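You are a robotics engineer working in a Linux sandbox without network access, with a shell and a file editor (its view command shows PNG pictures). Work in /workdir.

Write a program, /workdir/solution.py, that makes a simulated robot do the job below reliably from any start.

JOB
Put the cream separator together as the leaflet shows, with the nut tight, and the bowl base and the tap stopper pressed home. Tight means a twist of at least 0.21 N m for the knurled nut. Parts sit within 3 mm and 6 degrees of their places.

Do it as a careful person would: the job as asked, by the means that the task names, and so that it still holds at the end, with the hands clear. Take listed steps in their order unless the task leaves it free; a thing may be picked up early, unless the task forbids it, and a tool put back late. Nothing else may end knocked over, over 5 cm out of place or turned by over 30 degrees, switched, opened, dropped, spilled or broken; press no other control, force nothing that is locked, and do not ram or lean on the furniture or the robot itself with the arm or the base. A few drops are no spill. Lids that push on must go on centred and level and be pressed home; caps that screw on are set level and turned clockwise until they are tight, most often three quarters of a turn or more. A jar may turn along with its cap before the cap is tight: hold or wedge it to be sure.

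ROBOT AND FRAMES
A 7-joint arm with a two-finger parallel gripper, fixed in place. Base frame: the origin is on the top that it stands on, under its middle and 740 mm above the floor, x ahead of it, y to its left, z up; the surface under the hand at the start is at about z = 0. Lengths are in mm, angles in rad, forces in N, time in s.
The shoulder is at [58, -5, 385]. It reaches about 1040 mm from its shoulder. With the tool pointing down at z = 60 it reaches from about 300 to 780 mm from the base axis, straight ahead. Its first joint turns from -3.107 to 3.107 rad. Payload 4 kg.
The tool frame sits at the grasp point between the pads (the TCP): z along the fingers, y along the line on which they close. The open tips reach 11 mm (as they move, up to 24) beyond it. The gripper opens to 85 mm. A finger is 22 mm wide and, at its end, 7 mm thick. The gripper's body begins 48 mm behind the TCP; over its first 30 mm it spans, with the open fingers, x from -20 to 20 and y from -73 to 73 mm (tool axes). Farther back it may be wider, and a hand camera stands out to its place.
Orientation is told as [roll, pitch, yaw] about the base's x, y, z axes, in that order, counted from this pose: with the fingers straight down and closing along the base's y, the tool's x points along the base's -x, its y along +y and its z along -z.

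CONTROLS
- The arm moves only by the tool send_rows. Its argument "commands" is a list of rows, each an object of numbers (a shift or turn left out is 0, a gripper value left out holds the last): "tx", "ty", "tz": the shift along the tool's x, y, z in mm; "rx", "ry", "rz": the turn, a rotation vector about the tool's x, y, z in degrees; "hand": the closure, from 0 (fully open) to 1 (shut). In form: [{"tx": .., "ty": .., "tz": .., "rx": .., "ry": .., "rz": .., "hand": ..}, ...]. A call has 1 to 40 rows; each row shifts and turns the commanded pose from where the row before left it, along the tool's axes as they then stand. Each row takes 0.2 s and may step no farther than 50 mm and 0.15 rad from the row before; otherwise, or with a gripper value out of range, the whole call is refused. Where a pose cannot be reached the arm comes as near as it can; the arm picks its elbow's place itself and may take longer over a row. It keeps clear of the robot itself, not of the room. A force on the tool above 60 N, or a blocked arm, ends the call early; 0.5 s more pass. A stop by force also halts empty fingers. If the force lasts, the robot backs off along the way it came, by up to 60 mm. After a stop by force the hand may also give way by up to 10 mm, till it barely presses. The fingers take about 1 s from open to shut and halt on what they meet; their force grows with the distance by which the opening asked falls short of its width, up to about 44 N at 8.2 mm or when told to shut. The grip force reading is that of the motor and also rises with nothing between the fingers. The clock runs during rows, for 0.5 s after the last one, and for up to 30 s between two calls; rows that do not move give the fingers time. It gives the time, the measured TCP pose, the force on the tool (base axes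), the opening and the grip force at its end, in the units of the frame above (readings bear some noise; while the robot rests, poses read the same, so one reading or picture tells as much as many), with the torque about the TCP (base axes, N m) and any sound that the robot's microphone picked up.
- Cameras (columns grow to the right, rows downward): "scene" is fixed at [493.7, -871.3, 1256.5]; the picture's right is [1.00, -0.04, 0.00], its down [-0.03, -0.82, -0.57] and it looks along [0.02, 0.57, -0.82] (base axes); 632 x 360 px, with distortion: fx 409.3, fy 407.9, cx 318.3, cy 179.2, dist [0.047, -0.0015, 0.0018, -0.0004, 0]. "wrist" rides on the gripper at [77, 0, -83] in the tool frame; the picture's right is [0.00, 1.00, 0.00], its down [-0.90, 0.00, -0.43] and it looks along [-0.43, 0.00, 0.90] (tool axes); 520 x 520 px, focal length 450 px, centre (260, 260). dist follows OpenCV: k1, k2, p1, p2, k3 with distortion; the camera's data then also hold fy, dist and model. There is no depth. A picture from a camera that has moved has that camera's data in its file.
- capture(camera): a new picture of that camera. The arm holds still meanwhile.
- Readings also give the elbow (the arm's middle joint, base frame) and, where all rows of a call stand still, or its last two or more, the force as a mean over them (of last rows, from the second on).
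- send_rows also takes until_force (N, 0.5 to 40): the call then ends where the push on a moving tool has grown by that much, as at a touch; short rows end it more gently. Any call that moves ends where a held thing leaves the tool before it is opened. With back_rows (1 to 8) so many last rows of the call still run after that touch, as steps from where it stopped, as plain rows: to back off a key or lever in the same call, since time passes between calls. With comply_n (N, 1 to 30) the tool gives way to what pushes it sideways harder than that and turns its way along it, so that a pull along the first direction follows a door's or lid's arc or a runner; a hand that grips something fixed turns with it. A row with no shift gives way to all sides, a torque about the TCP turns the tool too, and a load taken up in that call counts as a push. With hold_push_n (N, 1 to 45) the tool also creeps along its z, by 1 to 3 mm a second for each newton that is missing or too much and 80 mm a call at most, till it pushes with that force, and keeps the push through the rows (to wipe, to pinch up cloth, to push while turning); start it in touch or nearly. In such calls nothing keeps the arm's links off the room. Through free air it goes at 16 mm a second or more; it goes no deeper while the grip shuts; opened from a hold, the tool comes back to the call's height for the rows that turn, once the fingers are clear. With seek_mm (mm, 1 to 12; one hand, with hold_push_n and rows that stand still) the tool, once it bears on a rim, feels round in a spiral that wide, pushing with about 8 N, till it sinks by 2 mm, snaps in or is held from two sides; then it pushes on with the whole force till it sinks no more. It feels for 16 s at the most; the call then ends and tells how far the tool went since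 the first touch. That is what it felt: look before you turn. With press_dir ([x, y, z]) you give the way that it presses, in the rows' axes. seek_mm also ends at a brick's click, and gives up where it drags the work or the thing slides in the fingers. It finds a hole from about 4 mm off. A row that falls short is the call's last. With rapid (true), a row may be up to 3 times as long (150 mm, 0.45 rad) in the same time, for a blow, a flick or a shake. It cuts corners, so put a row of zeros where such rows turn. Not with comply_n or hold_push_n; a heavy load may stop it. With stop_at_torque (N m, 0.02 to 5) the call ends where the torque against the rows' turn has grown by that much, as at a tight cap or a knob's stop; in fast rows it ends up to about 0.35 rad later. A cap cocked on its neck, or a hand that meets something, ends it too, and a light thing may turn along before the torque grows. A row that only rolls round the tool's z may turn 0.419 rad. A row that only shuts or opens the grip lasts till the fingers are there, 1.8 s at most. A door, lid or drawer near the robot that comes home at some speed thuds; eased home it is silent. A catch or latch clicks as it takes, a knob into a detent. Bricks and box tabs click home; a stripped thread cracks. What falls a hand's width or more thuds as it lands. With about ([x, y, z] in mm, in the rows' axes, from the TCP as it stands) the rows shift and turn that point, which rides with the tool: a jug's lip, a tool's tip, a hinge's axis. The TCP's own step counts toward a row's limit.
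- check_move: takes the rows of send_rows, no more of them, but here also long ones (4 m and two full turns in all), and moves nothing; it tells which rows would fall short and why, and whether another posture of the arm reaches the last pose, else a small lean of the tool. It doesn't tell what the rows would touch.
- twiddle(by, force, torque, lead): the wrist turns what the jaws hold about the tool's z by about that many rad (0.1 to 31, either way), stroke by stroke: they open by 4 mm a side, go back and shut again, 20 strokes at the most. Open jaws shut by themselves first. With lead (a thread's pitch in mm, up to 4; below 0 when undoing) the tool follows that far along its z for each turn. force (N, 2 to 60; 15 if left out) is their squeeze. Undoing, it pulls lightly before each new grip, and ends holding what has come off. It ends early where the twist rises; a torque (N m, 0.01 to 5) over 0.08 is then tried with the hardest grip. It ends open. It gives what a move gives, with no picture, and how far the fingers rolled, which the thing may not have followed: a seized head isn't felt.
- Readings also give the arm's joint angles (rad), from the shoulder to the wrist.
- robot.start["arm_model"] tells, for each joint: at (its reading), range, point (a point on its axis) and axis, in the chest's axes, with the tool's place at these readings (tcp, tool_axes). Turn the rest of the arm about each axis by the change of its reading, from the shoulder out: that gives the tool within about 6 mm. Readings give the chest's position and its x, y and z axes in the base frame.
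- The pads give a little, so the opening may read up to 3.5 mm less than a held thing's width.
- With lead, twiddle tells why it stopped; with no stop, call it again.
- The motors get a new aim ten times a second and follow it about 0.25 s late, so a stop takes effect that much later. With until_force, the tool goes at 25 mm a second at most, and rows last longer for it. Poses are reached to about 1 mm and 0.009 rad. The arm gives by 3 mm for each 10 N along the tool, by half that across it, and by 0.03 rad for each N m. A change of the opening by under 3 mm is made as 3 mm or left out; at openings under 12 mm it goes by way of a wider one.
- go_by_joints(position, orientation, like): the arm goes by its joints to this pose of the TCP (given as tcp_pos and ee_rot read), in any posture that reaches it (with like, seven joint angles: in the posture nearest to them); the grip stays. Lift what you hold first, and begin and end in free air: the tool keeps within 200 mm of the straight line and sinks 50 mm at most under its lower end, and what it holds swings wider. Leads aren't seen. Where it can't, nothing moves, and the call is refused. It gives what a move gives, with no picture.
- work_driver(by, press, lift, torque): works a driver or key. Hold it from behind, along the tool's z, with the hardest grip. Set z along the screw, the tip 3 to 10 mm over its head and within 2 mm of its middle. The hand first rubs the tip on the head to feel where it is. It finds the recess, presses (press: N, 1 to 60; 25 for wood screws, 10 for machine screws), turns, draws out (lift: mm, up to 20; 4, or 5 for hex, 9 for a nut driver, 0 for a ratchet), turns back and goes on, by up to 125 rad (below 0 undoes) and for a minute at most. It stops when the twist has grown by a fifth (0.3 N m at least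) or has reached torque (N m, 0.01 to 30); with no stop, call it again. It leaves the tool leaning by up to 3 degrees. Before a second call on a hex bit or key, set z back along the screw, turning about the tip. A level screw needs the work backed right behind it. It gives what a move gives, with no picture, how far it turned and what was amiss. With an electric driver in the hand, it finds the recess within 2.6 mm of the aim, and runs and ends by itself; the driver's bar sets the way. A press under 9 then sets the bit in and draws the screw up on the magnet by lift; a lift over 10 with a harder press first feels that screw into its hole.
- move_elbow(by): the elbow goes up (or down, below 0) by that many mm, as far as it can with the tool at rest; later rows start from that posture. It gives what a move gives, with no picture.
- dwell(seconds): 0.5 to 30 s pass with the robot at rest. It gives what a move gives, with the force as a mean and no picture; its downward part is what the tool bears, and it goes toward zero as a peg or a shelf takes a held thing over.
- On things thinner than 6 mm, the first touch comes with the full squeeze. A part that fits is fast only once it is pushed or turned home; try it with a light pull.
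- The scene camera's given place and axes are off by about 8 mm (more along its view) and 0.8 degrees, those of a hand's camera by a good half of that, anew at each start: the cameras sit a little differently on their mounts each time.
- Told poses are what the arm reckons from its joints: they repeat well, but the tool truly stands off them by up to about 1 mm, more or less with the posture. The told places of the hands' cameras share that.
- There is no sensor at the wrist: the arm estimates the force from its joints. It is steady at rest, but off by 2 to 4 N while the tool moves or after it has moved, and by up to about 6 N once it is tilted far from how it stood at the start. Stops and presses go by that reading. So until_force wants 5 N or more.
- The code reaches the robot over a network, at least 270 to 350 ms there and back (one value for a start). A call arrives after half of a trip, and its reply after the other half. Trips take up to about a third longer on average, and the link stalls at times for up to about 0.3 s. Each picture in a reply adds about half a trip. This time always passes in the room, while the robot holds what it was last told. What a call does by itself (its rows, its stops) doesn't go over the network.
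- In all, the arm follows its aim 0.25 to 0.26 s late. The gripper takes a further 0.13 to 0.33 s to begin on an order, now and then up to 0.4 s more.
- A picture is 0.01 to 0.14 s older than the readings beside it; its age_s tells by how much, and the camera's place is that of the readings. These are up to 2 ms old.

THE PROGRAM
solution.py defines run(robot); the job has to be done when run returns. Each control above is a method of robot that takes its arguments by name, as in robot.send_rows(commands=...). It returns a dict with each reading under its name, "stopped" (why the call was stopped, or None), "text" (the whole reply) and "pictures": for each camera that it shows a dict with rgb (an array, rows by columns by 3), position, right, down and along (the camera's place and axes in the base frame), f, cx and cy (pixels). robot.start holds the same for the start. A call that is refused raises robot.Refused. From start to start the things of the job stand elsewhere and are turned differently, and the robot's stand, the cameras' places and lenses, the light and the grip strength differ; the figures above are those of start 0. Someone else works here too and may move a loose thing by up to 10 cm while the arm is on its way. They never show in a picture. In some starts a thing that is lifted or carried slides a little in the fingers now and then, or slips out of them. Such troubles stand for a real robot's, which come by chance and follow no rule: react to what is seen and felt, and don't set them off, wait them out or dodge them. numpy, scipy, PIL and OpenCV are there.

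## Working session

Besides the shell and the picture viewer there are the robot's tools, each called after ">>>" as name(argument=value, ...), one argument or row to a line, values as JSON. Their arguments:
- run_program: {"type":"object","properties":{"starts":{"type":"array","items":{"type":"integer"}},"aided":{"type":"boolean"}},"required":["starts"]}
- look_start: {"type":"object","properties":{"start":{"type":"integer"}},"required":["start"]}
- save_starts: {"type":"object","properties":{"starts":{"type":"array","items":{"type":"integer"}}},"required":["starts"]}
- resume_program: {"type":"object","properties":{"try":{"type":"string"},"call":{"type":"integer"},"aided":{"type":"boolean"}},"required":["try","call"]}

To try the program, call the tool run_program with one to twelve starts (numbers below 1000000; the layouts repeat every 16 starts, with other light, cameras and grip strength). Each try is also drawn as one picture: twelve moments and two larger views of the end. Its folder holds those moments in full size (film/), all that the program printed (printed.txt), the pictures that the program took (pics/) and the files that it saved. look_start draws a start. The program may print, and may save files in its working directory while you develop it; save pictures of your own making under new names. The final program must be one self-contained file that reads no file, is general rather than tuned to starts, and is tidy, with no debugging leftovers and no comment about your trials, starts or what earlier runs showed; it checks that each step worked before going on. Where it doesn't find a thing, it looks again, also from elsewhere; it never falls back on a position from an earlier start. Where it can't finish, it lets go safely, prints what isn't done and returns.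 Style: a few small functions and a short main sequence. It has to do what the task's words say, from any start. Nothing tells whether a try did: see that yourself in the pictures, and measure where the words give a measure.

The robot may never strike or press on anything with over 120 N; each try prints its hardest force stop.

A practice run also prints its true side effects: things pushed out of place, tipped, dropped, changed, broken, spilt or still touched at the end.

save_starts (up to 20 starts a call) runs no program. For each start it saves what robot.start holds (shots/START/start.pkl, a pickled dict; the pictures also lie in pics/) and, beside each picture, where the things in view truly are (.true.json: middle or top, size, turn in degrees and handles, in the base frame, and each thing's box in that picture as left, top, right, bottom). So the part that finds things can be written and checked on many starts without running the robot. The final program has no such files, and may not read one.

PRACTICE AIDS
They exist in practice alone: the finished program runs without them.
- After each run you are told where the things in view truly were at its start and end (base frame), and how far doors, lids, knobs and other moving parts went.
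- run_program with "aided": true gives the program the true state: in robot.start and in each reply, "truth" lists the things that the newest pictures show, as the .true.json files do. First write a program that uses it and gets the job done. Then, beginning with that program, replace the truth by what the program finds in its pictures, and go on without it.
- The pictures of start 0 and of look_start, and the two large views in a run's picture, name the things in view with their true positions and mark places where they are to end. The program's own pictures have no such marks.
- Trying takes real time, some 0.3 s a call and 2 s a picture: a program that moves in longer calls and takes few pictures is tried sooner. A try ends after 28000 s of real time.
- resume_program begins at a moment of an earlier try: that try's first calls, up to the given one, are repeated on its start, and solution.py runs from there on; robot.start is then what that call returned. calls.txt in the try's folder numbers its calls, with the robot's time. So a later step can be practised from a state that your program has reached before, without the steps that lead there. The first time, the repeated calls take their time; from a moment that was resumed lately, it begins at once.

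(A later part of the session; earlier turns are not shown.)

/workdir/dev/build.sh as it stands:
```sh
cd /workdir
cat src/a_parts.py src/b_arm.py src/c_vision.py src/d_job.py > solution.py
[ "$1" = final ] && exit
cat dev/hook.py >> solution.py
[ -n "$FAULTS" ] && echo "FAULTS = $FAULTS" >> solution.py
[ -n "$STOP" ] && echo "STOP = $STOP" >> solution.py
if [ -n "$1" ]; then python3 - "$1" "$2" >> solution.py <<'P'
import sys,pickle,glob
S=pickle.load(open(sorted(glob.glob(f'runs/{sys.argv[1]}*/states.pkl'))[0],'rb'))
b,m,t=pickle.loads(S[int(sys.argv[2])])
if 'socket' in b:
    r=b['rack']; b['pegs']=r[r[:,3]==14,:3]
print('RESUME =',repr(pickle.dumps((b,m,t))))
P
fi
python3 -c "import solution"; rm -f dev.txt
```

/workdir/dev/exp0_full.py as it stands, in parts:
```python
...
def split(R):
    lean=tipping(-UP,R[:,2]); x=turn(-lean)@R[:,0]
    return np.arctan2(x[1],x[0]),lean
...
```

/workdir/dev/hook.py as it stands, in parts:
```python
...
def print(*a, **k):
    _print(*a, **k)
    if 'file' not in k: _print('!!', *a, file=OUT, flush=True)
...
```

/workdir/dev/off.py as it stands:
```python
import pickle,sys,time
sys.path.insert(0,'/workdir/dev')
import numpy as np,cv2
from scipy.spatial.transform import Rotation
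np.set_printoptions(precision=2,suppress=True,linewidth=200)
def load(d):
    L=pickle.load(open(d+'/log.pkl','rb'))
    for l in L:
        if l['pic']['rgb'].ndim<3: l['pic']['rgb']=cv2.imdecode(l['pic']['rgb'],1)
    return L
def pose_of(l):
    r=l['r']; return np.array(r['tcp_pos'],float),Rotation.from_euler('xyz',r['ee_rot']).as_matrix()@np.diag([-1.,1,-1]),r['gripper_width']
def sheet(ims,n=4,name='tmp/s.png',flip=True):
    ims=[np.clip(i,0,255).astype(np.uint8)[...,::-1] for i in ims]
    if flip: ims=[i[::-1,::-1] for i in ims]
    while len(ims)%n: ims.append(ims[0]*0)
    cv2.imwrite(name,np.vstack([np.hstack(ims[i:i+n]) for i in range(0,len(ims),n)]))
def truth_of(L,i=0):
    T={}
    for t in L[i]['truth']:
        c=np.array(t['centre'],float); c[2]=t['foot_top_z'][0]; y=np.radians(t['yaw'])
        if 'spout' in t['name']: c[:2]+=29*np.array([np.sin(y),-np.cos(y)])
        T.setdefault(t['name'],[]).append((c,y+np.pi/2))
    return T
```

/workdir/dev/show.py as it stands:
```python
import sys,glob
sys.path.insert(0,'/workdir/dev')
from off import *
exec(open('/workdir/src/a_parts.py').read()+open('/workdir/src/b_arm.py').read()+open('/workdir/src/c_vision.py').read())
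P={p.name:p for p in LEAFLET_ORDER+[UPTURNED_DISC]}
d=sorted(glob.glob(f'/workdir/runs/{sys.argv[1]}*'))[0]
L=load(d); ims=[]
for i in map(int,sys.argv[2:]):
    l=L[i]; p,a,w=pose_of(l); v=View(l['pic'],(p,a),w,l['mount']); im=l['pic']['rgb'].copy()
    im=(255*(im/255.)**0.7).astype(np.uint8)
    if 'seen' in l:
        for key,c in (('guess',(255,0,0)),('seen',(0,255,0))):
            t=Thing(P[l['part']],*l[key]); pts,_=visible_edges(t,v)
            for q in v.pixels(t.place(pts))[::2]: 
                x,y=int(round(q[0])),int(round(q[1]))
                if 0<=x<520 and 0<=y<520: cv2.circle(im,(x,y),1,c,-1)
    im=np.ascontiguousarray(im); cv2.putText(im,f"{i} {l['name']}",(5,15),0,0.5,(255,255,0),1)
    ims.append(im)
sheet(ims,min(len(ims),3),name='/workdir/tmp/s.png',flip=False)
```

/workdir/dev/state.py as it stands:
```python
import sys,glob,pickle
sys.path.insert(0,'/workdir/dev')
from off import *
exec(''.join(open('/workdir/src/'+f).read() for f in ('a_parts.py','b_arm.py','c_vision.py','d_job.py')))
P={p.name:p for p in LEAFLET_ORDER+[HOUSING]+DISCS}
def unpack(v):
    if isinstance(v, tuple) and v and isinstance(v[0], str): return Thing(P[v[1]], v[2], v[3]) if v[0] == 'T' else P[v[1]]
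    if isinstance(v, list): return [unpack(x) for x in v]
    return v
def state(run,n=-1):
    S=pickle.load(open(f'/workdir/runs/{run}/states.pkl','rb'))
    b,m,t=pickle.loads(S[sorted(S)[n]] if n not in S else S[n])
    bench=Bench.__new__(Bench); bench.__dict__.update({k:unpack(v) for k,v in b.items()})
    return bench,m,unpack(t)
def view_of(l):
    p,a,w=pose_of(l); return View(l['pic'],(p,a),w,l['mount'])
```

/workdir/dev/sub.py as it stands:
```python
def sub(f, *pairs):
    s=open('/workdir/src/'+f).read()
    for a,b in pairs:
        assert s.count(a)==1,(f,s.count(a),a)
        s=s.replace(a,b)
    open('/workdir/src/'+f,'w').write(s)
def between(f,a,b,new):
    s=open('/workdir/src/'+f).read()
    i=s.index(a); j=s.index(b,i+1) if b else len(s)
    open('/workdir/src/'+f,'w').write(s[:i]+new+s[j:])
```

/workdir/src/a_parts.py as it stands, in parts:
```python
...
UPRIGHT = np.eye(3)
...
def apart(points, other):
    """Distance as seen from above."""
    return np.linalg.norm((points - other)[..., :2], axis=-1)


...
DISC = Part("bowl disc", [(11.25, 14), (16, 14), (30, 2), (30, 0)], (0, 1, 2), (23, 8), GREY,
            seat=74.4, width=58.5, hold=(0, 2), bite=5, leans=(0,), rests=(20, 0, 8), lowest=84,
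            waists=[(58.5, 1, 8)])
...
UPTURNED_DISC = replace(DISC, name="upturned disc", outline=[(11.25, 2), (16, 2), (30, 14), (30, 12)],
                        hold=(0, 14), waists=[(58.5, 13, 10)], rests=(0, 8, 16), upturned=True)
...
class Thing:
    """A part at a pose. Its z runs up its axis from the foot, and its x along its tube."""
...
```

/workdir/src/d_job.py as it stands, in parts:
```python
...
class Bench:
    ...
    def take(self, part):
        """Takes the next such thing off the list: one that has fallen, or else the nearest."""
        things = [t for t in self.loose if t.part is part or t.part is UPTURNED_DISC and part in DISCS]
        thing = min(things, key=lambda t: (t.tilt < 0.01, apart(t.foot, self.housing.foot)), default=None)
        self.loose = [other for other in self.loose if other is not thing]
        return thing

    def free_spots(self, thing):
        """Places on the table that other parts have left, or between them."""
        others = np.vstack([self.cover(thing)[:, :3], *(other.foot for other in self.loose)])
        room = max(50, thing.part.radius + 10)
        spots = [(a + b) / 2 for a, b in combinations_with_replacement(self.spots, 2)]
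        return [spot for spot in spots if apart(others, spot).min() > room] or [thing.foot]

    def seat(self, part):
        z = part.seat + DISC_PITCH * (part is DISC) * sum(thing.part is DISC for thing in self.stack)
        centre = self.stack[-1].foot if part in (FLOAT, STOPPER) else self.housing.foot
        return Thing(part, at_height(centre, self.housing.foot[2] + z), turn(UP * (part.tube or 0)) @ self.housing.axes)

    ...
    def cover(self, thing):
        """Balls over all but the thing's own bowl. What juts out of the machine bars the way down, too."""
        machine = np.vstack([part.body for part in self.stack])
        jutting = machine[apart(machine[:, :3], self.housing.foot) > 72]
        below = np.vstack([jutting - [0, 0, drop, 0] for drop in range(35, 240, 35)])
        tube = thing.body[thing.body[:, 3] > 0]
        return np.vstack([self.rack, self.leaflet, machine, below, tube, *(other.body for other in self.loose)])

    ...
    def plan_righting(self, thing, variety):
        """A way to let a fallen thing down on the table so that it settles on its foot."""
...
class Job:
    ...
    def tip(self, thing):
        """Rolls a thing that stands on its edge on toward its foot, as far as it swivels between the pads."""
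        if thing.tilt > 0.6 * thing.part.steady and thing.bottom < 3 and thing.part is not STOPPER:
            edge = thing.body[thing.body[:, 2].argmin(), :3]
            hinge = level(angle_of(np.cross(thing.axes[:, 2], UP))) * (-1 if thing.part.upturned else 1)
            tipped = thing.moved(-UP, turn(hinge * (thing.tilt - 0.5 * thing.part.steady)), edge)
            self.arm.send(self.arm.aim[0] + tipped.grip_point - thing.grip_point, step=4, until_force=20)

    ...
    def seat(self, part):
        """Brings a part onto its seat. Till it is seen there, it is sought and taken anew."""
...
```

```bash
cd /workdir; cat > tmp/e.py <<'E'
import sys; sys.path.insert(0,'dev')
from sub import *
between('d_job.py','    def free_spots','    def seat(self, part):\n        z','''    def free_spots(self, thing):
        """The roomiest places on the table that other parts have left, or between these."""
        others = np.vstack([self.cover(thing)[:, :3], *(other.foot for other in self.loose)])
        spots = np.array([(a + b) / 2 for a, b in combinations_with_replacement(self.spots, 2)])
        rooms = np.array([apart(others, spot).min() for spot in spots])
        return spots[rooms > min(rooms.max() - 5, thing.part.radius + 35)]

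''')
E
python3 tmp/e.py; cat > tmp/b.py <<'E'
exec(open('/workdir/dev/state.py').read())
for r in range(48,60):
  try:
    b,m,todo=state(f'041_start{r}',3); t=b.take(DISC); S=b.free_spots(t)
  except Exception as e: print(r,e); continue
  others = np.vstack([b.cover(t)[:, :3], *(other.foot for other in b.loose)])
  u=Thing(UPTURNED_DISC,(t.foot+b.housing.foot)/2*[1,1,0],UPRIGHT); p=b.plan_righting(u,0)
  print(r,len(b.spots),[(s[:2].round().tolist(),round(apart(others,s).min())) for s in S],round(p.cost,1),p.grasp and np.round(p.grasp,1),p.goal and p.goal.tilt,flush=True)
E
python3 tmp/b.py
```

```text
48 7 [([729.0, 229.0], 87), ([673.0, 46.0], 90)] 20.7 [0.6 0.7 1. ] 1.2415926535897914
49 7 [([745.0, 9.0], 109), ([671.0, -26.0], 105), ([597.0, -60.0], 66)] 11.0 [-0.  -0.7  1. ] 1.2415926535897914
50 7 [([278.0, 694.0], 81), ([394.0, 612.0], 68), ([408.0, 680.0], 68), ([538.0, 529.0], 105), ([493.0, 436.0], 98), ([479.0, 505.0], 98)] 14.6 [-0.8 -0.7  1. ] 1.2415926535897914
51 7 [([774.0, 197.0], 75), ([708.0, -13.0], 89), ([668.0, -46.0], 99), ([723.0, -15.0], 78), ([628.0, -78.0], 78)] 13.0 [-1.4 -0.7  1. ] 1.2415926535897914
52 7 [([727.0, 19.0], 103), ([691.0, -41.0], 80), ([747.0, 2.0], 102), ([656.0, -101.0], 90)] 13.3 [-1.8 -0.7  1. ] 1.2415926535897914
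53 7 [([725.0, 1.0], 94), ([666.0, -22.0], 98)] 12.2 [-1.8 -0.7  1. ] 1.2415926535897914
54 list index out of range
55 7 [([657.0, 37.0], 69), ([685.0, -98.0], 106), ([647.0, -47.0], 86)] 15.3 [-1.5 -0.7  1. ] 1.2415926535897914
56 7 [([679.0, 265.0], 70), ([732.0, 11.0], 74), ([664.0, -16.0], 77)] 13.0 [ 0.2 -0.7  1. ] 1.2415926535897914
57 7 [([905.0, 168.0], 108)] 74.6 [-1.6 -0.7  1. ] 1.2415926535897914
58 7 [([705.0, -22.0], 127), ([650.0, -51.0], 99), ([715.0, 21.0], 87), ([595.0, -81.0], 82)] 12.2 [-0.2 -0.7  1. ] 1.2415926535897914
59 7 [([704.0, -15.0], 108)] 16.3 [-1.5 -0.7  1. ] 1.2415926535897914
```

```bash
cd /workdir; cat > tmp/e.py <<'E'
import sys; sys.path.insert(0,'dev')
from sub import *
sub('d_job.py',("min(rooms.max() - 5, thing.part.radius + 35)","min(rooms.max() - 5, max(45, thing.part.radius + 15))"),
("if thing.tilt > 0.6 * thing.part.steady and","if thing.tilt > 0.7 * thing.part.steady and"),
("thing.tilt - 0.5 * thing.part.steady","thing.tilt - 0.6 * thing.part.steady"))
E
python3 tmp/e.py; STOP=1 bash dev/build.sh 040_start36 274; tail -3 solution.py | cut -c1-100
```

```text
        pickle.dump(LOG, open('log.pkl', 'wb')); pickle.dump(STATES, open('states.pkl', 'wb'))
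STOP = 1
RESUME = b'\x80\x04\x95zi\x01\x00\x00\x00\x00\x00}\x94(\x8c\x07housing\x94(\x8c\x01T\x94h\x01\x8c\x1
```

>>> resume_program(
  try="040_start36",
  call=300,
  aided=true,
)

```text
start 36: the program ran to its end; ended at 870 s after 101 calls; force stops 0; side effects: none; picture: runs/044_start36/film.png
truly, at the start (base frame, mm): sealing ring middle [332.0, -411.0, 20.0], turned 45.0 degrees; milk distributor middle [656.0, -102.0, 28.0], turned -98.0 degrees; bowl disc middle [390.0, -360.0, 27.0], turned 45.0 degrees; bowl disc middle [446.0, -305.0, 27.0], turned 45.0 degrees; bowl disc middle [501.0, -250.0, 27.0], turned 45.0 degrees; bowl disc middle [557.0, -196.0, 27.0], turned 45.0 degrees; bowl disc middle [337.0, -306.0, 27.0], turned 45.0 degrees; bowl disc middle [392.0, -251.0, 27.0], turned 45.0 degrees; bowl disc middle [448.0, -196.0, 27.0], turned 45.0 degrees; top disc middle [503.0, -142.0, 31.0], turned 45.0 degrees; bowl hood middle [838.0, 105.0, 34.0], turned 42.0 degrees; milk spout middle [604.0, 160.0, 21.0], turned 58.0 degrees; cream spout middle [728.0, 272.0, 23.0], turned 45.0 degrees; float chamber middle [407.0, -29.0, 19.0], turned 35.0 degrees; float middle [903.0, 207.0, 12.0], turned 51.0 degrees; milk tank middle [262.0, -172.0, 37.0], turned 50.0 degrees
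truly, at the end (base frame, mm): sealing ring middle [513.0, 46.0, 63.0], turned 110.0 degrees; milk distributor middle [513.0, 46.0, 94.0], turned 166.0 degrees; bowl disc middle [390.0, -360.0, 27.0], turned 45.0 degrees; bowl disc middle [446.0, -305.0, 27.0], turned 45.0 degrees; bowl disc middle [513.0, 46.0, 89.0], turned 87.0 degrees; bowl disc middle [514.0, 46.0, 81.0], turned 44.0 degrees; bowl disc middle [337.0, -306.0, 27.0], turned 45.0 degrees; bowl disc middle [392.0, -251.0, 27.0], turned 45.0 degrees; bowl disc middle [513.0, 47.0, 85.0], turned 45.0 degrees; top disc middle [502.0, -142.0, 31.0], turned 44.0 degrees; bowl hood middle [838.0, 105.0, 34.0], turned 42.0 degrees; milk spout middle [604.0, 160.0, 21.0], turned 58.0 degrees; cream spout middle [728.0, 272.0, 23.0], turned 45.0 degrees; float chamber middle [407.0, -29.0, 19.0], turned 35.0 degrees; float middle [903.0, 207.0, 12.0], turned 51.0 degrees; milk tank middle [262.0, -172.0, 37.0], turned 50.0 degrees
bowl disc: it is not where it was
```

```bash
cd /workdir; cut -c1-220 runs/044_start36/dev.txt
```

```text
== bowl disc #0 t=0 real=573 cpu=1
  [0] #4 loose NONE q=0.20/0.20 d=[-0.2  2.  -0. ] turn=[-0. -0.  0.] at=[ 500.8 -248.9   20. ] err [54.8 56.1  0. ] tilt 0
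!! bowl disc: it is not where it was
  [2] #13 seated NONE q=0.65/0.66 d=[ 0.7  0.4 -3.8] turn=[0.5 0.1 0. ] at=[513.   45.7  78.5] err [ 0.1 -1.4  0.5] tilt 0
  [4] #18 seated NONE q=0.68/0.68 d=[ 0.4  0.4 -3.7] turn=[0.2 0.2 0. ] at=[512.7  45.6  78.5] err [-0.3 -1.5  0.5] tilt 0
loose 14/14 top disc[ 501 -143   20] owl disc[ 392 -252   20] owl disc[ 337 -306   20] owl disc[ 446 -306   20] owl disc[ 390 -360   20] ned disc[ 555 -129    4]/161
  [14] #41 askew q=0.92/0.93 d=[-0.8  0.3  2.5] turn=[-1.8 -2.8  1. ] at=[ 555.4 -128.9    6.6] 
  [15] #44 loose q=0.57/0.57 d=[-2.3 -2.  -0. ] turn=[ 0.1 -0.1 -0. ] at=[ 553.  -130.9    6.6] 
  picked cost=10.6 swing=-2.16 lean=-0.60 side=1 hold=13 w=59.2 goal=[727.1  17.3  29.4] tilt=1.04 fall=0
  [16] #51 held q=0.47/0.70 d=[ 0.6  1.5 -3.9] turn=[-0.4 -0.1  0.4] at=[729.8  23.9 195.1] 
    #53 send [7] p=[719.7, -1.0, 34.2] F=[-5.1, 1.5, 0.8] w=58.5    stopped in row 17: force
  lowered ok swing=1.18 lean=1.20 dz=0.3 miss=[-0.1  0.1]
loose 14/14 top disc[ 501 -143   20] owl disc[ 337 -306   20] owl disc[ 392 -252   20] owl disc[ 446 -306   20] owl disc[ 390 -360   20] owl disc[721   9   0]
  [25] #79 loose q=0.88/0.88 d=[-0.2 -0.2  0. ] turn=[0. 0. 0.] at=[720.4   8.6   0. ] err [-0.6 -0.4  0. ] tilt 0
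    #81 send [8] p=[721.8, 9.7, 18.6] F=[-0.2, 1.4, 4.6] w=60.0    stopped in row 19: force
  picked cost=1.4 swing=-1.06 lean=0.00 side=1 hold=2 w=60.0
  [26] #87 held q=0.62/0.82 d=[-0.6 -1.2  0.3] turn=[-0.   0.6  0. ] at=[512.   44.3 173.4] err [-0.9 -0.7  0.4] tilt 0
    #89 send [7] p=[512.9, 46.1, 100.5] F=[-0.1, 0.9, -0.9] w=60.0    stopped in row 10: force
  lowered ok swing=-0.11 lean=0.01 dz=-0.6 miss=[ 0.4 -0.2]
  [28] #97 seated q=0.66/0.67 d=[1.1 0.2 0.5] turn=[ 0.4  0.1 -0. ] at=[513.5  45.4  82.7] err [ 0.5 -0.6  0.7] tilt 0
end #101 t=869.7 real=890 cpu=104
```

```bash
cd /workdir; for r in 040_start44 040_start32 040_start41 040_start45 040_start38 040_start37 041_start54 041_start57; do echo "### $r"; grep "^==\|FAULT\|fell\|slipped" runs/$r/dev.txt | cut -c1-90 | grep -B2 -A1 "fell" | tail -8; done; tail -3 runs/041_start57/calls.txt; grep "^==" runs/041_start57/dev.txt | tail -1; grep "^==" runs/041_start54/dev.txt | tail -1;  cat runs/042_start37/printed.txt | head
```

```text
### 040_start44
== bowl disc #318 t=706.6 real=1084 cpu=150
--
    #351 send [] p=[458.1, -195.2, 191.8] F=[0.1, -2.4, -0.3] w=49.6    FAULT
!! bowl disc: it slipped out of the fingers
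    fell: bowl disc [ 447. -228.   15.] tilt 180
    fell: bowl disc [514.  45.  89.] tilt 1
    fell: bowl disc [513.  46.  93.] tilt 1
== bowl disc #447 t=1008.4 real=1454 cpu=193
### 040_start32
    #80 send [] p=[456.2, -190.5, 192.2] F=[-0.9, 1.5, -0.3] w=0.0    FAULT
!! sealing ring: it slipped out of the fingers
    fell: sealing ring [ 426. -178.   22.] tilt 33
### 040_start41
    #105 send [] p=[684.9, -29.1, 208.5] F=[-2.7, -1.3, 0.0] w=11.5    FAULT
!! milk distributor: it slipped out of the fingers
    fell: milk distributor [733. -25.  19.] tilt 112
### 040_start45
!! milk distributor: it slipped out of the fingers
    fell: milk distributor [ 571. -121.   28.] tilt 0
== bowl disc #235 t=546.9 real=864 cpu=147
--
    #309 send [] p=[400.6, -180.8, 192.3] F=[-0.1, -0.5, -2.2] w=49.9    FAULT
!! bowl disc: it slipped out of the fingers
    fell: bowl disc [ 319. -212.   18.] tilt 134
== bowl disc #363 t=808.5 real=1217 cpu=184
### 040_start38
!! bowl disc: it slipped out of the fingers
    fell: bowl disc [ 420. -220.   28.] tilt 30
== bowl disc #195 t=398.9 real=636 cpu=69
--
    #227 send [] p=[418.1, -302.0, 140.3] F=[0.6, 1.2, -0.8] w=49.9    FAULT
!! bowl disc: it slipped out of the fingers
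    fell: bowl disc [ 421. -301.   29.] tilt 30
== bowl disc #281 t=567.9 real=861 cpu=95
### 040_start37
    #296 send [] p=[845.4, 111.3, 197.4] F=[2.2, -3.7, -0.6] w=32.9    FAULT
!! bowl hood: it slipped out of the fingers
    fell: bowl hood [853. 147.  34.] tilt 0
== knurled nut #348 t=646.1 real=1044 cpu=80
### 041_start54
### 041_start57
853 1844.1 s send_rows
854 1845.3 s send_rows
855 1847.6 s send_rows
== tap stopper #518 t=1083.0 real=2201 cpu=86
== sealing ring #69 t=140.6 real=257 cpu=27
[{'name': 'knurled nut', 'centre': [513.0, 46.0, 139.0], 'size': [30.0, 29.0, 12.0], 'yaw': 47.0, 'tilt': 180, 'foot_top_z': [133.0, 145.0]}]
[{'name': 'knurled nut', 'centre': [513.0, 46.0, 139.0], 'size': [30.0, 29.0, 12.0], 'yaw': 47.0, 'tilt': 180, 'foot_top_z': [133.0, 145.0]}]
```

```bash
cd /workdir; cat > dev/multi.py <<'E'
"""multi.py run:call[:stop] ... -> solution.py that resumes the right state by the clock"""
import sys,pickle,subprocess
subprocess.run(['bash','dev/build.sh'])
out={}
for a in sys.argv[1:]:
    run,call,*stop=a.split(':'); call=int(call)
    S=pickle.load(open(f'runs/{run}/states.pkl','rb')); b,m,t=pickle.loads(S[max(k for k in S if k<=call)])
    if 'socket' in b: r=b['rack']; b['pegs']=r[r[:,3]==14,:3]
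    clock=[float(l.split()[1]) for l in open(f'runs/{run}/calls.txt') if l.split()[0]==str(call)][0]
    out[clock]=(pickle.dumps((b,m,t)),int(stop[0]) if stop else 1); print(run,call,clock,t[0])
open('solution.py','a').write(f'''CASES = {out!r}
_run2 = run
def run(robot):
    global RESUME, STOP
    RESUME, STOP = CASES[min(CASES, key=lambda c: abs(c - robot.start['clock']))]
    _run2(robot)
''')
E
python3 dev/multi.py 040_start44:360 040_start32:90 040_start41:115 040_start45:318 040_start37:519 041_start54:93:2 041_start57:518
```

```text
040_start44 360 784.4 ('P', 'bowl disc')
040_start32 90 188.6 ('P', 'sealing ring')
040_start41 115 249.4 ('P', 'milk distributor')
040_start45 318 700.5 ('P', 'bowl disc')
040_start37 519 1007.8 ('P', 'knurled nut')
041_start54 93 186.3 ('P', 'sealing ring')
041_start57 518 1083.5 ('P', 'tap stopper')
```

>>> resume_program(
  try="040_start32",
  call=90,
  aided=true,
)

```text
start 32: the program ran to its end; ended at 637 s after 179 calls; force stops 0; side effects: none; picture: runs/045_start32/film.png
truly, at the start (base frame, mm): sealing ring middle [333.0, -416.0, 20.0], turned 48.0 degrees; milk distributor middle [424.0, 105.0, 28.0], turned 39.0 degrees; bowl disc middle [389.0, -361.0, 27.0], turned 48.0 degrees; bowl disc middle [441.0, -303.0, 27.0], turned 48.0 degrees; bowl disc middle [493.0, -245.0, 27.0], turned 48.0 degrees; bowl disc middle [546.0, -187.0, 27.0], turned 48.0 degrees; bowl disc middle [333.0, -311.0, 27.0], turned 48.0 degrees; bowl disc middle [385.0, -253.0, 27.0], turned 48.0 degrees; bowl disc middle [437.0, -195.0, 27.0], turned 48.0 degrees; top disc middle [489.0, -137.0, 31.0], turned 48.0 degrees; bowl hood middle [584.0, -52.0, 34.0], turned 51.0 degrees; milk spout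 middle [567.0, 176.0, 21.0], turned -72.0 degrees; cream spout middle [765.0, 391.0, 23.0], turned 140.0 degrees; float chamber middle [381.0, -66.0, 19.0], turned 47.0 degrees; float middle [901.0, 200.0, 12.0], turned 141.0 degrees; milk tank middle [244.0, -152.0, 37.0], turned 47.0 degrees
truly, at the end (base frame, mm): sealing ring middle [513.0, 46.0, 63.0], turned 124.0 degrees; milk distributor middle [424.0, 105.0, 28.0], turned 39.0 degrees; bowl disc middle [391.0, -361.0, 27.0], turned 48.0 degrees; bowl disc middle [443.0, -303.0, 27.0], turned 48.0 degrees; bowl disc middle [495.0, -245.0, 27.0], turned 48.0 degrees; bowl disc middle [548.0, -187.0, 27.0], turned 48.0 degrees; bowl disc middle [334.0, -310.0, 27.0], turned 48.0 degrees; bowl disc middle [387.0, -252.0, 27.0], turned 48.0 degrees; bowl disc middle [441.0, -194.0, 27.0], turned 38.0 degrees; top disc middle [491.0, -137.0, 31.0], turned 46.0 degrees; bowl hood middle [584.0, -52.0, 34.0], turned 51.0 degrees; milk spout middle [567.0, 176.0, 21.0], turned -72.0 degrees; cream spout middle [765.0, 391.0, 23.0], turned 140.0 degrees; float chamber middle [381.0, -66.0, 19.0], turned 47.0 degrees; float middle [901.0, 200.0, 12.0], turned 141.0 degrees; milk tank middle [244.0, -152.0, 37.0], turned 47.0 degrees
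sealing ring: it is not where it was
sealing ring: it is not where it was
sealing ring: the fingers missed it
```

>>> resume_program(
  try="040_start41",
  call=115,
  aided=true,
)

```text
start 41: the program ran to its end; ended at 497 s after 100 calls; force stops 1, the hardest at 60 N; side effects: none; picture: runs/046_start41/film.png
truly, at the start (base frame, mm): sealing ring middle [328.0, -419.0, 20.0], turned 44.0 degrees; milk distributor middle [684.0, -30.0, 28.0], turned -157.0 degrees; bowl disc middle [387.0, -368.0, 27.0], turned 44.0 degrees; bowl disc middle [443.0, -314.0, 27.0], turned 44.0 degrees; bowl disc middle [499.0, -259.0, 27.0], turned 44.0 degrees; bowl disc middle [555.0, -205.0, 27.0], turned 44.0 degrees; bowl disc middle [334.0, -314.0, 27.0], turned 44.0 degrees; bowl disc middle [390.0, -259.0, 27.0], turned 44.0 degrees; bowl disc middle [446.0, -205.0, 27.0], turned 44.0 degrees; top disc middle [502.0, -151.0, 31.0], turned 44.0 degrees; bowl hood middle [749.0, 42.0, 34.0], turned 46.0 degrees; milk spout middle [578.0, 173.0, 21.0], turned 38.0 degrees; cream spout middle [724.0, 274.0, 23.0], turned 44.0 degrees; float chamber middle [393.0, 0.0, 19.0], turned 116.0 degrees; float middle [888.0, 300.0, 12.0], turned -56.0 degrees; milk tank middle [229.0, -144.0, 37.0], turned 35.0 degrees
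truly, at the end (base frame, mm): sealing ring middle [514.0, 47.0, 63.0], turned 81.0 degrees; milk distributor middle [513.0, 46.0, 94.0], turned -115.0 degrees; bowl disc middle [387.0, -368.0, 27.0], turned 44.0 degrees; bowl disc middle [443.0, -314.0, 27.0], turned 44.0 degrees; bowl disc middle [499.0, -259.0, 27.0], turned 44.0 degrees; bowl disc middle [555.0, -205.0, 27.0], turned 44.0 degrees; bowl disc middle [334.0, -314.0, 27.0], turned 44.0 degrees; bowl disc middle [390.0, -259.0, 27.0], turned 44.0 degrees; bowl disc middle [446.0, -205.0, 27.0], turned 44.0 degrees; top disc middle [502.0, -151.0, 31.0], turned 44.0 degrees; bowl hood middle [748.0, 46.0, 34.0], turned 46.0 degrees; milk spout middle [578.0, 173.0, 21.0], turned 38.0 degrees; cream spout middle [724.0, 274.0, 23.0], turned 44.0 degrees; float chamber middle [393.0, 0.0, 19.0], turned 116.0 degrees; float middle [888.0, 300.0, 12.0], turned -56.0 degrees; milk tank middle [229.0, -144.0, 37.0], turned 35.0 degrees
milk distributor: it is not where it was
```

>>> resume_program(
  try="041_start54",
  call=93,
  aided=true,
)

```text
start 54: the program ran to its end; ended at 275 s after 51 calls; force stops 0; side effects: none; picture: runs/047_start54/film.png
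truly, at the start (base frame, mm): sealing ring middle [303.0, -408.0, 20.0], turned 44.0 degrees; milk distributor middle [404.0, 123.0, 28.0], turned -153.0 degrees; bowl disc middle [362.0, -357.0, 27.0], turned 44.0 degrees; bowl disc middle [417.0, -303.0, 27.0], turned 44.0 degrees; bowl disc middle [473.0, -248.0, 27.0], turned 44.0 degrees; bowl disc middle [529.0, -194.0, 27.0], turned 44.0 degrees; bowl disc middle [309.0, -303.0, 27.0], turned 44.0 degrees; bowl disc middle [364.0, -249.0, 27.0], turned 44.0 degrees; bowl disc middle [420.0, -194.0, 27.0], turned 44.0 degrees; top disc middle [476.0, -139.0, 31.0], turned 44.0 degrees; bowl hood middle [760.0, 116.0, 34.0], turned -90.0 degrees; milk spout middle [554.0, 236.0, 21.0], turned -142.0 degrees; cream spout middle [816.0, 346.0, 23.0], turned 10.0 degrees; float chamber middle [342.0, -32.0, 19.0], turned 44.0 degrees; float middle [840.0, 53.0, 12.0], turned -151.0 degrees; milk tank middle [220.0, -149.0, 37.0], turned 43.0 degrees
truly, at the end (base frame, mm): sealing ring middle [513.0, 46.0, 63.0], turned 115.0 degrees; milk distributor middle [513.0, 47.0, 94.0], turned -168.0 degrees; bowl disc middle [362.0, -357.0, 27.0], turned 44.0 degrees; bowl disc middle [417.0, -303.0, 27.0], turned 44.0 degrees; bowl disc middle [473.0, -248.0, 27.0], turned 44.0 degrees; bowl disc middle [529.0, -194.0, 27.0], turned 44.0 degrees; bowl disc middle [309.0, -303.0, 27.0], turned 44.0 degrees; bowl disc middle [364.0, -249.0, 27.0], turned 44.0 degrees; bowl disc middle [420.0, -194.0, 27.0], turned 44.0 degrees; top disc middle [476.0, -139.0, 31.0], turned 44.0 degrees; bowl hood middle [760.0, 116.0, 34.0], turned -90.0 degrees; milk spout middle [554.0, 236.0, 21.0], turned -142.0 degrees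; cream spout middle [816.0, 346.0, 23.0], turned 10.0 degrees; float chamber middle [342.0, -32.0, 19.0], turned 44.0 degrees; float middle [840.0, 53.0, 12.0], turned -151.0 degrees; milk tank middle [220.0, -149.0, 37.0], turned 43.0 degrees
sealing ring: it is not where it was
```

>>> resume_program(
  try="040_start44",
  call=360,
  aided=true,
)

```text
start 44: the program ran to its end; ended at 1586 s after 312 calls; force stops 0; side effects: none; picture: runs/048_start44/film.png
truly, at the start (base frame, mm): sealing ring middle [319.0, -391.0, 20.0], turned 43.0 degrees; milk distributor middle [558.0, -57.0, 28.0], turned -58.0 degrees; bowl disc middle [380.0, -342.0, 27.0], turned 43.0 degrees; bowl disc middle [437.0, -290.0, 27.0], turned 43.0 degrees; bowl disc middle [495.0, -237.0, 27.0], turned 43.0 degrees; bowl disc middle [552.0, -184.0, 27.0], turned 43.0 degrees; bowl disc middle [328.0, -286.0, 27.0], turned 43.0 degrees; bowl disc middle [386.0, -234.0, 27.0], turned 43.0 degrees; bowl disc middle [443.0, -181.0, 27.0], turned 43.0 degrees; top disc middle [501.0, -128.0, 31.0], turned 43.0 degrees; bowl hood middle [759.0, 83.0, 34.0], turned 36.0 degrees; milk spout middle [600.0, 198.0, 21.0], turned -139.0 degrees; cream spout middle [790.0, 333.0, 23.0], turned 33.0 degrees; float chamber middle [382.0, 12.0, 19.0], turned -141.0 degrees; float middle [875.0, 180.0, 12.0], turned 108.0 degrees; milk tank middle [247.0, -157.0, 37.0], turned 43.0 degrees
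truly, at the end (base frame, mm): sealing ring middle [513.0, 47.0, 63.0], turned 104.0 degrees; milk distributor middle [513.0, 46.0, 94.0], turned -29.0 degrees; bowl disc middle [380.0, -342.0, 27.0], turned 43.0 degrees; bowl disc middle [702.0, -88.0, 7.0], turned -109.0 degrees; bowl disc middle [514.0, 45.0, 89.0], turned 162.0 degrees; bowl disc middle [513.0, 46.0, 81.0], turned 42.0 degrees; bowl disc middle [514.0, 45.0, 97.0], turned 133.0 degrees; bowl disc middle [513.0, 45.0, 93.0], turned 43.0 degrees; bowl disc middle [513.0, 46.0, 85.0], turned 27.0 degrees; top disc middle [501.0, -128.0, 31.0], turned 43.0 degrees; bowl hood middle [759.0, 83.0, 34.0], turned 36.0 degrees; milk spout middle [600.0, 198.0, 21.0], turned -139.0 degrees; cream spout middle [790.0, 333.0, 23.0], turned 33.0 degrees; float chamber middle [382.0, 12.0, 19.0], turned -141.0 degrees; float middle [875.0, 180.0, 12.0], turned 108.0 degrees; milk tank middle [247.0, -157.0, 37.0], turned 43.0 degrees
bowl disc: it is not where it was
bowl disc: it is not where it was
bowl disc: it is not where it was
bowl disc: the fingers missed it
bowl disc: the fingers missed it
bowl disc: the arm did not get where it was sent
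```

```bash
cd /workdir; for r in runs/04[5-8]_*; do echo "### $r"; cut -c1-200 $r/dev.txt; done
```

```text
### runs/045_start32
== sealing ring #0 t=0 real=154 cpu=0
  [0] #4 loose NONE q=0.12/0.12 d=[ 5.2  1.2 -0. ] turn=[ 0. -0.  0.] at=[ 339.6 -415.1   18. ] err [ -86.4 -237.1   -2. ] tilt 33
!! sealing ring: it is not where it was
  [2] #13 seated NONE q=0.34/0.39 d=[2.7 0.  1.8] turn=[1.2 4.8 0.1] at=[515.7  46.2  63. ] err [ 89.8 224.1  43. ] tilt 33
  [4] #18 seated NONE q=0.34/0.39 d=[ 2.  -2.   1.8] turn=[ 3.3  3.9 -0. ] at=[515.1  44.3  63.1] err [ 89.2 222.2  43.1] tilt 33
loose 18/18 ing ring[1096  124   60]/101
  [14] #41 askew NONE q=0.00/0.00 d=[0. 0. 0.] turn=[0. 0. 0.] at=[1096.   124.2   59.7] err [668.6 300.8  37.4] tilt 33
!! sealing ring: it is not where it was
  [16] #48 seated NONE q=0.34/0.39 d=[ 2.6 -0.2  1.8] turn=[1.5 4.7 0. ] at=[515.6  46.   63. ] err [ 89.8 223.9  43. ] tilt 33
  [18] #53 seated NONE q=0.34/0.40 d=[ 1.7 -1.8  1.6] turn=[ 3.7  3.7 -0.1] at=[514.7  44.5  62.8] err [ 88.8 222.4  42.8] tilt 33
loose 18/18 ing ring[ 428 -180   19]/31
  [28] #76 askew q=0.78/0.78 d=[0.  0.1 0.4] turn=[ 1.1 -0.5  0.6] at=[ 428.3 -179.3   19.3] err [ 1.5 -0.6 -0.9] tilt 33
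  [29] #79 loose q=0.65/0.65 d=[ 0.1 -0.1  0. ] turn=[0.4 0.  0.2] at=[ 428.4 -179.4   19.4] err [ 1.7 -0.7 -0.9] tilt 33
!! sealing ring: the fingers missed it
  [31] #91 seated NONE q=0.35/0.40 d=[2.5 0.8 1.9] turn=[-2.3  4.3 -0. ] at=[515.5  46.7  63.2] err [ 85.7 224.8  43.2] tilt 32
  [33] #96 seated NONE q=0.35/0.40 d=[-1.3 -1.9  0.9] turn=[ 4.3 -4.3  0.1] at=[512.3  44.5  62.2] err [ 82.1 222.3  42.2] tilt 32
loose 18/18 ing ring[ 432 -179   20]/30
  [43] #119 askew q=0.77/0.77 d=[-0.2 -0.1  0. ] turn=[ 0.6 -0.   0.3] at=[ 432.2 -179.2   19.7] err [ 1.5 -0.5 -0.5] tilt 32
  [44] #122 loose q=0.72/0.72 d=[ 0.2 -0.1  0. ] turn=[ 0.1  0.3 -0.1] at=[ 432.4 -179.3   19.7] err [ 1.7 -0.6 -0.5] tilt 32
  picked cost=14.1 swing=-0.30 lean=0.30 side=-1 hold=4 w=7.5 goal=[604.7 258.8   2.7] tilt=0.02 fall=-0
  [45] #129 held q=0.28/0.59 d=[ 0.2  0.1 -0.9] turn=[ 4.6 -6.7 -0. ] at=[606.5 258.3 183.8] err [ 0.3 -0.9 -3.2] tilt 5
    #132 send [7] p=[590.6, 290.7, 26.7] F=[-1.7, -1.3, 0.8] w=7.5    stopped in row 19: force
  lowered ok swing=0.10 lean=-0.34 dz=2.3 miss=[-0.8 -0.3]
loose 18/18 ing ring[605 260   0]
  [54] #157 loose q=0.77/0.77 d=[ 0.2 -0.3 -0. ] turn=[-0.  0. -0.] at=[604.8 259.4  -0. ] err [ 0.8 -0.6 -0. ] tilt 0
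    #159 send [8] p=[640.8, 260.6, 24.5] F=[-1.2, -0.3, -0.9] w=15.6    stopped in row 18: force
  picked cost=23.8 swing=1.44 lean=0.85 side=1 hold=4 w=4.4
  [55] #164 held q=0.79/0.81 d=[ 0.5  1.3 -0. ] turn=[-0. -0. -0.] at=[513.6  47.1 169.1] err [0.6 0.1 0.1] tilt 0
    #167 send [7] p=[547.8, 46.1, 90.5] F=[-2.4, -0.6, 0.0] w=4.4    stopped in row 12: force
  lowered ok swing=1.79 lean=0.84 dz=4.9 miss=[-0.3 -0. ]
  [57] #175 seated q=0.70/0.72 d=[ 0.4 -0.2 -0.1] turn=[-0.2  0.9 -0. ] at=[513.7  45.8  61.1] err [ 0.7 -0.2  0.1] tilt 0
end #179 t=637.3 real=742 cpu=185
### runs/046_start41
== milk distributor #0 t=0 real=228 cpu=1
  [0] #3 loose NONE q=0.05/0.05 d=[-0.6 -4.2  0. ] turn=[-0.  0. -0.] at=[684.8 -34.1   0. ] err [-48.2  -9.1   8.5] tilt 112
!! milk distributor: it is not where it was
  [2] #12 seated NONE q=0.35/0.38 d=[ 6.3 -1.3 -3. ] turn=[1.7 3.9 0. ] at=[515.9  47.4  63.4] err [-215.2   71.6   71.9] tilt 112
  [4] #17 seated NONE q=0.37/0.40 d=[ 2.7 -4.6 -4.9] turn=[4.  0.9 0. ] at=[515.2  46.3  61.6] err [-217.4   69.3   70. ] tilt 112
loose 17/17 tributor[711 -22  28]/119
  [14] #40 askew q=0.32/0.62 d=[0.1 0.9 6. ] turn=[-0.2 -6.1  1. ] at=[708.6 -21.7  29. ] err [ 0.9  0.3 -0.5] tilt 112
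  [15] #43 loose q=0.57/0.57 d=[ 0.7  0.7 -0. ] turn=[-0.2 -1.1 -0.1] at=[709.  -20.9  28.2] err [ 1.5  1.1 -0.8] tilt 112
  picked cost=21.7 swing=-0.08 lean=0.20 side=1 hold=42 w=20.9 goal=[685.3 -29.8  40.3] tilt=0.96 fall=0
  [16] #50 held q=0.73/0.71 d=[-1.2  1.5 -0. ] turn=[ 0. -0.  0.] at=[663.2 -34.7 191.5] err [0.7 1.9 1.3] tilt 56
    #53 send [7] p=[680.8, -34.2, 54.3] F=[-0.7, -0.4, 3.3] w=20.9    stopped in row 18: force
  lowered ok swing=0.35 lean=1.19 dz=-0.5 miss=[-0.4 -1.2]
loose 17/17 tributor[654 -42   0]
  [25] #79 loose q=0.82/0.82 d=[-0.1  0.2  0. ] turn=[-0. -0. -0.] at=[653.8 -41.9   0. ] err [ 0.8  1.1 -0.5] tilt 0
  picked cost=0.9 swing=-0.47 lean=0.00 side=1 hold=55 w=20.4
  [26] #86 held q=0.53/0.54 d=[ 0.8  0.8 -0.1] turn=[ 0.  0. -0.] at=[514.4  47.7 167.2] err [0.4 0.9 0.7] tilt 1
    #88 send [7] p=[514.4, 46.2, 124.5] F=[-1.9, -1.7, 1.9] w=20.4    stopped in row 11: force
  lowered ok swing=-0.12 lean=-0.00 dz=-0.3 miss=[0.6 0.1]
  [28] #96 seated q=0.66/0.66 d=[ 0.8  0.3 -0.2] turn=[-0.1  0.4  0. ] at=[513.7  47.2  66.1] err [ 0.9  1.2 -0.4] tilt 0
end #100 t=497.2 real=564 cpu=106
### runs/047_start54
== sealing ring #0 t=0 real=175 cpu=1
  [0] #4 loose NONE q=0.12/0.12 d=[-12.9   4.4  -0. ] turn=[ 0. -0.  0.] at=[ 289.8 -404.7   18. ] err [-225.2 -448.7  -46. ] tilt 4
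!! sealing ring: it is not where it was
  [2] #13 seated q=0.68/0.74 d=[ 2.7 -2.1  2.6] turn=[1.4 4.5 0. ] at=[515.1  43.8  63.1] err [ 0.2 -0.2 -0.9] tilt 4
    #17 send [6] p=[508.6, 40.6, 91.7] F=[0.0, 1.7, 2.0] w=22.4    stopped in row 3: force
    #19 send [6] p=[508.4, 40.3, 91.1] F=[-0.7, 1.6, 1.9] w=34.6    stopped in row 1: force
  [4] #27 seated q=0.67/0.77 d=[ 0.7 -0.3 -0. ] turn=[0.8 4.3 0.1] at=[513.1  45.6  60.5] err [ 0.2 -0.4 -0.5] tilt 0
== milk distributor #27 t=232.0 real=225 cpu=3
  [5] #30 loose q=0.86/0.86 d=[-0.2  0.3  0. ] turn=[-0.  0. -0.] at=[403.6 122.5  -0.1] err [-0.4 -0.5 -0.6] tilt 0
  picked cost=0.6 swing=-0.09 lean=0.00 side=1 hold=55 w=20.9
  [6] #37 held q=0.58/0.66 d=[-0.2 -0.8  0. ] turn=[-0. -0.  0.] at=[512.9  44.2 165.7] err [-0.  -0.8 -0.8] tilt 0
    #39 send [7] p=[512.8, 46.6, 125.5] F=[-0.2, 0.6, 1.3] w=20.9    stopped in row 11: force
  lowered ok swing=-0.11 lean=0.00 dz=0.1 miss=[ 0.2 -0.3]
  [8] #47 seated q=0.67/0.67 d=[0.6 0.5 0.9] turn=[-0.1  0.3 -0. ] at=[513.   46.2  66.8] err [ 0.1 -0.7  0.3] tilt 0
end #51 t=274.5 real=270 cpu=4
### runs/048_start44
== bowl disc #0 t=0 real=767 cpu=1
  [0] #4 loose NONE q=0.19/0.21 d=[-3.5  2.1 12. ] turn=[-0. -0. -0.] at=[ 434.1 -286.6   20.1] 
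!! bowl disc: it is not where it was
  [2] #13 seated NONE q=0.65/0.66 d=[ 0.3  0.  -3.4] turn=[ 0.   0.2 -0. ] at=[513.2  46.8  87.6] err [0.2 0.8 1.6] tilt 1
  [4] #18 seated NONE q=0.69/0.70 d=[ 0.3 -0.2 -3.4] turn=[ 0.8  0.7 -0. ] at=[513.2  46.5  87.7] err [0.3 0.4 1.7] tilt 1
loose 12/12 ned disc[ 448 -227    8]/180 owl disc[ 380 -342   20] owl disc[ 328 -286   20] top disc[ 501 -128   24]/2
  [14] #42 askew q=0.85/0.85 d=[0.5 0.7 0.8] turn=[1.1 0.2 0. ] at=[ 448.  -226.4    8.9] 
  [15] #45 loose NONE q=0.45/0.45 d=[ 0.2 -1.7  0. ] turn=[ 0. -0. -0.] at=[ 448.2 -228.2    8.9] 
!! bowl disc: it is not where it was
  [17] #54 seated NONE q=0.66/0.66 d=[ 0.5 -0.5 -3.4] turn=[ 0.   0.3 -0. ] at=[513.4  46.3  87.6] err [0.5 0.3 1.6] tilt 1
  [19] #59 seated NONE q=0.70/0.70 d=[ 0.5 -0.3 -3.6] turn=[ 0.9  0.8 -0. ] at=[513.4  46.4  87.4] err [0.5 0.3 1.4] tilt 1
loose 12/12 owl disc[ 380 -342   20] ned disc[ 448 -228   11]/177 owl disc[ 329 -286   21]/0 top disc[ 501 -128   20]
  [29] #83 askew q=0.84/0.84 d=[-0.   1.3 -1.5] turn=[ 0.6 -1.8 -0.1] at=[ 447.9 -226.4    9.2] 
  [30] #86 loose NONE q=0.41/0.41 d=[ 0.2 -1.9  0. ] turn=[-0. -0. -0.] at=[ 448.2 -228.3    9.2] 
!! bowl disc: it is not where it was
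  [32] #95 seated NONE q=0.66/0.67 d=[ 0.5 -0.2 -3.4] turn=[ 0.3  0.8 -0. ] at=[513.4  46.6  87.7] err [0.5 0.5 1.7] tilt 1
  [34] #100 seated NONE q=0.70/0.71 d=[ 0.6 -0.4 -3.7] turn=[0.8 0.1 0. ] at=[513.6  46.4  87.4] err [0.6 0.3 1.4] tilt 1
loose 12/12 top disc[ 380 -342   20] owl disc[ 329 -285   20] ned disc[ 448 -227    8]/180 owl disc[ 503 -127   30]/6
  [44] #123 askew q=0.73/0.74 d=[-0.1  0.8 -1.7] turn=[-0.4  0.5 -0. ] at=[ 502.6 -126.6   28.2] err [ 55.  101.3  20.1] tilt 180
  [45] #126 loose q=0.61/0.61 d=[-0.2 -0.4  0. ] turn=[-0.  0. -0.] at=[ 502.4 -126.9   28.2] err [ 54.8 101.   20.2] tilt 180
!! bowl disc: the fingers missed it
  [47] #138 seated NONE q=0.66/0.67 d=[ 0.1  0.1 -3.6] turn=[ 0.6 -0.   0. ] at=[513.   46.9  87.5] err [0.  0.8 1.5] tilt 1
  [49] #143 seated NONE q=0.69/0.70 d=[ 0.2 -0.1 -3.5] turn=[0.8 0.1 0. ] at=[513.2  46.7  87.5] err [0.2 0.6 1.5] tilt 1
loose 12/12 owl disc[ 380 -342   20] owl disc[ 502 -127   23]/5 ned disc[ 448 -228   11]/179 top disc[ 329 -286   20]
  [59] #166 askew q=0.73/0.74 d=[-0.1  0.1  5. ] turn=[ 0.4  1.7 -0.1] at=[ 501.9 -126.9   28.3] err [ 55.2 101.6  20.3] tilt 180
  [60] #169 loose q=0.52/0.52 d=[-0.6 -1.3 -0. ] turn=[ 0. -0. -0.] at=[ 501.4 -128.2   28.3] err [ 54.6 100.3  20.3] tilt 180
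!! bowl disc: the fingers missed it
  [62] #181 seated NONE q=0.66/0.67 d=[-0.1  0.  -3.6] turn=[ 0.3  0.8 -0. ] at=[512.8  46.8  87.4] err [-0.1  0.7  1.4] tilt 1
  [64] #186 seated NONE q=0.70/0.70 d=[ 0.1 -0.2 -3.9] turn=[0.7 0.4 0. ] at=[513.   46.6  87.2] err [0.1 0.5 1.2] tilt 1
loose 12/12 owl disc[ 328 -286   21]/1 owl disc[ 380 -342   22]/1 ned disc[ 447 -227   10]/179 top disc[ 502 -127   22]/2
  [74] #210 askew q=0.84/0.85 d=[ 0.4  1.1 -0.5] turn=[ 0.5 -0.9 -0. ] at=[ 448.  -226.2    9.5] 
  [75] #213 loose q=0.52/0.52 d=[-0.9 -0.8  0. ] turn=[ 0. -0. -0.] at=[ 447.1 -227.     9.6] 
  picked cost=11.1 swing=-0.30 lean=-0.70 side=1 hold=13 w=58.8 goal=[710.  -55.3  30.7] tilt=1.26 fall=0
  [76] #221 held q=0.32/0.56 d=[ 1.   3.3 -3.5] turn=[ 0.5 -0.1 -0.2] at=[713.9 -46.7 195.8] 
  lowered ok swing=1.33 lean=1.20 dz=-4.7 miss=[-0.1  1.4]
loose 12/12 owl disc[ 329 -286   20] owl disc[702 -87   0] top disc[ 380 -342   20] ned disc[  36 -377   23]/79
    short: [  42.3 -344.5  140. ] at [342.7 -45.3 220.4] q=[-0.75, 0.38, -1.09, 2.53, 1.32, 0.66, -2.14] clock: 1441.8
tcp_pos: [342.7, -45.3, 220.4]
ee_rot: [0.004, 0.363, 2.449]
ft_force: [0.4, -1.5, -1.6]
moment: [0.01, -0.18, 0.11]
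gripper_width: 85.2
grip_force: 0.0
joint angles: [-0.75, 0.38, -1.08
!! bowl disc: the arm did not get where it was sent
    #253 go_b [[520.0, 0.0, 380.0], [0, 0, 3.141592653589793], [0, 0.3, 0, 1.6, 0, 1.25, 0]] p=[520.2, -0.4, 379.8] F=[0.6, -1.2, -1.3] w=85.2   [0.061, 0.382, 0.093, 1.464, -0.033, 1.295, 0.033] None
  [86] #258 seated NONE q=0.67/0.67 d=[ 0.   0.1 -3.7] turn=[0.7 0.  0. ] at=[513.   46.9  87.3] err [-0.   0.8  1.3] tilt 1
  [88] #263 seated NONE q=0.69/0.69 d=[-0.1 -0.1 -3.8] turn=[ 0.8  0.8 -0. ] at=[512.8  46.6  87.3] err [-0.1  0.5  1.3] tilt 1
loose 12/12 owl disc[ 380 -342   20] owl disc[702 -87   0] owl disc[ 329 -286   21]/1 top disc[ 502 -127   24]/3
  [98] #287 askew q=0.96/0.96 d=[ 0.7  0.8 -0.3] turn=[ 0.6 -0.4  0. ] at=[ 329.7 -285.    21. ] err [1.7 1.  1. ] tilt 0
  [99] #290 loose q=0.90/0.90 d=[-0.  -0.2  0. ] turn=[ 0. -0. -0.] at=[ 329.6 -285.2   21. ] err [1.6 0.8 1. ] tilt 0
  picked cost=2.3 swing=-0.80 lean=0.00 side=1 hold=2 w=58.0
  [100] #298 held q=0.67/0.77 d=[-0.3  0.5  0.1] turn=[-0.  0. -0.] at=[513.   47.2 175.3] err [-0.1  1.2  0.3] tilt 1
    #300 send [7] p=[513.2, 46.1, 107.2] F=[0.6, -0.9, 0.4] w=58.0    stopped in row 9: force
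  lowered ok swing=-0.14 lean=-0.00 dz=-0.5 miss=[ 0.3 -0.2]
  [102] #308 seated q=0.70/0.71 d=[ 1.5 -0.4  0.8] turn=[0.3 0.2 0. ] at=[514.5  46.3  91.8] err [0.5 1.3 1.8] tilt 0
end #312 t=1585.7 real=1850 cpu=368
```

```bash
cd /workdir; sed -i 's/^P={p.name:p for p in LEAFLET_ORDER+\[UPTURNED_DISC\]}/P={p.name:p for p in LEAFLET_ORDER+[UPTURNED_DISC]}/' dev/show.py; python3 dev/show.py 048_start44 14 15 76
```

```text
(no output)
```

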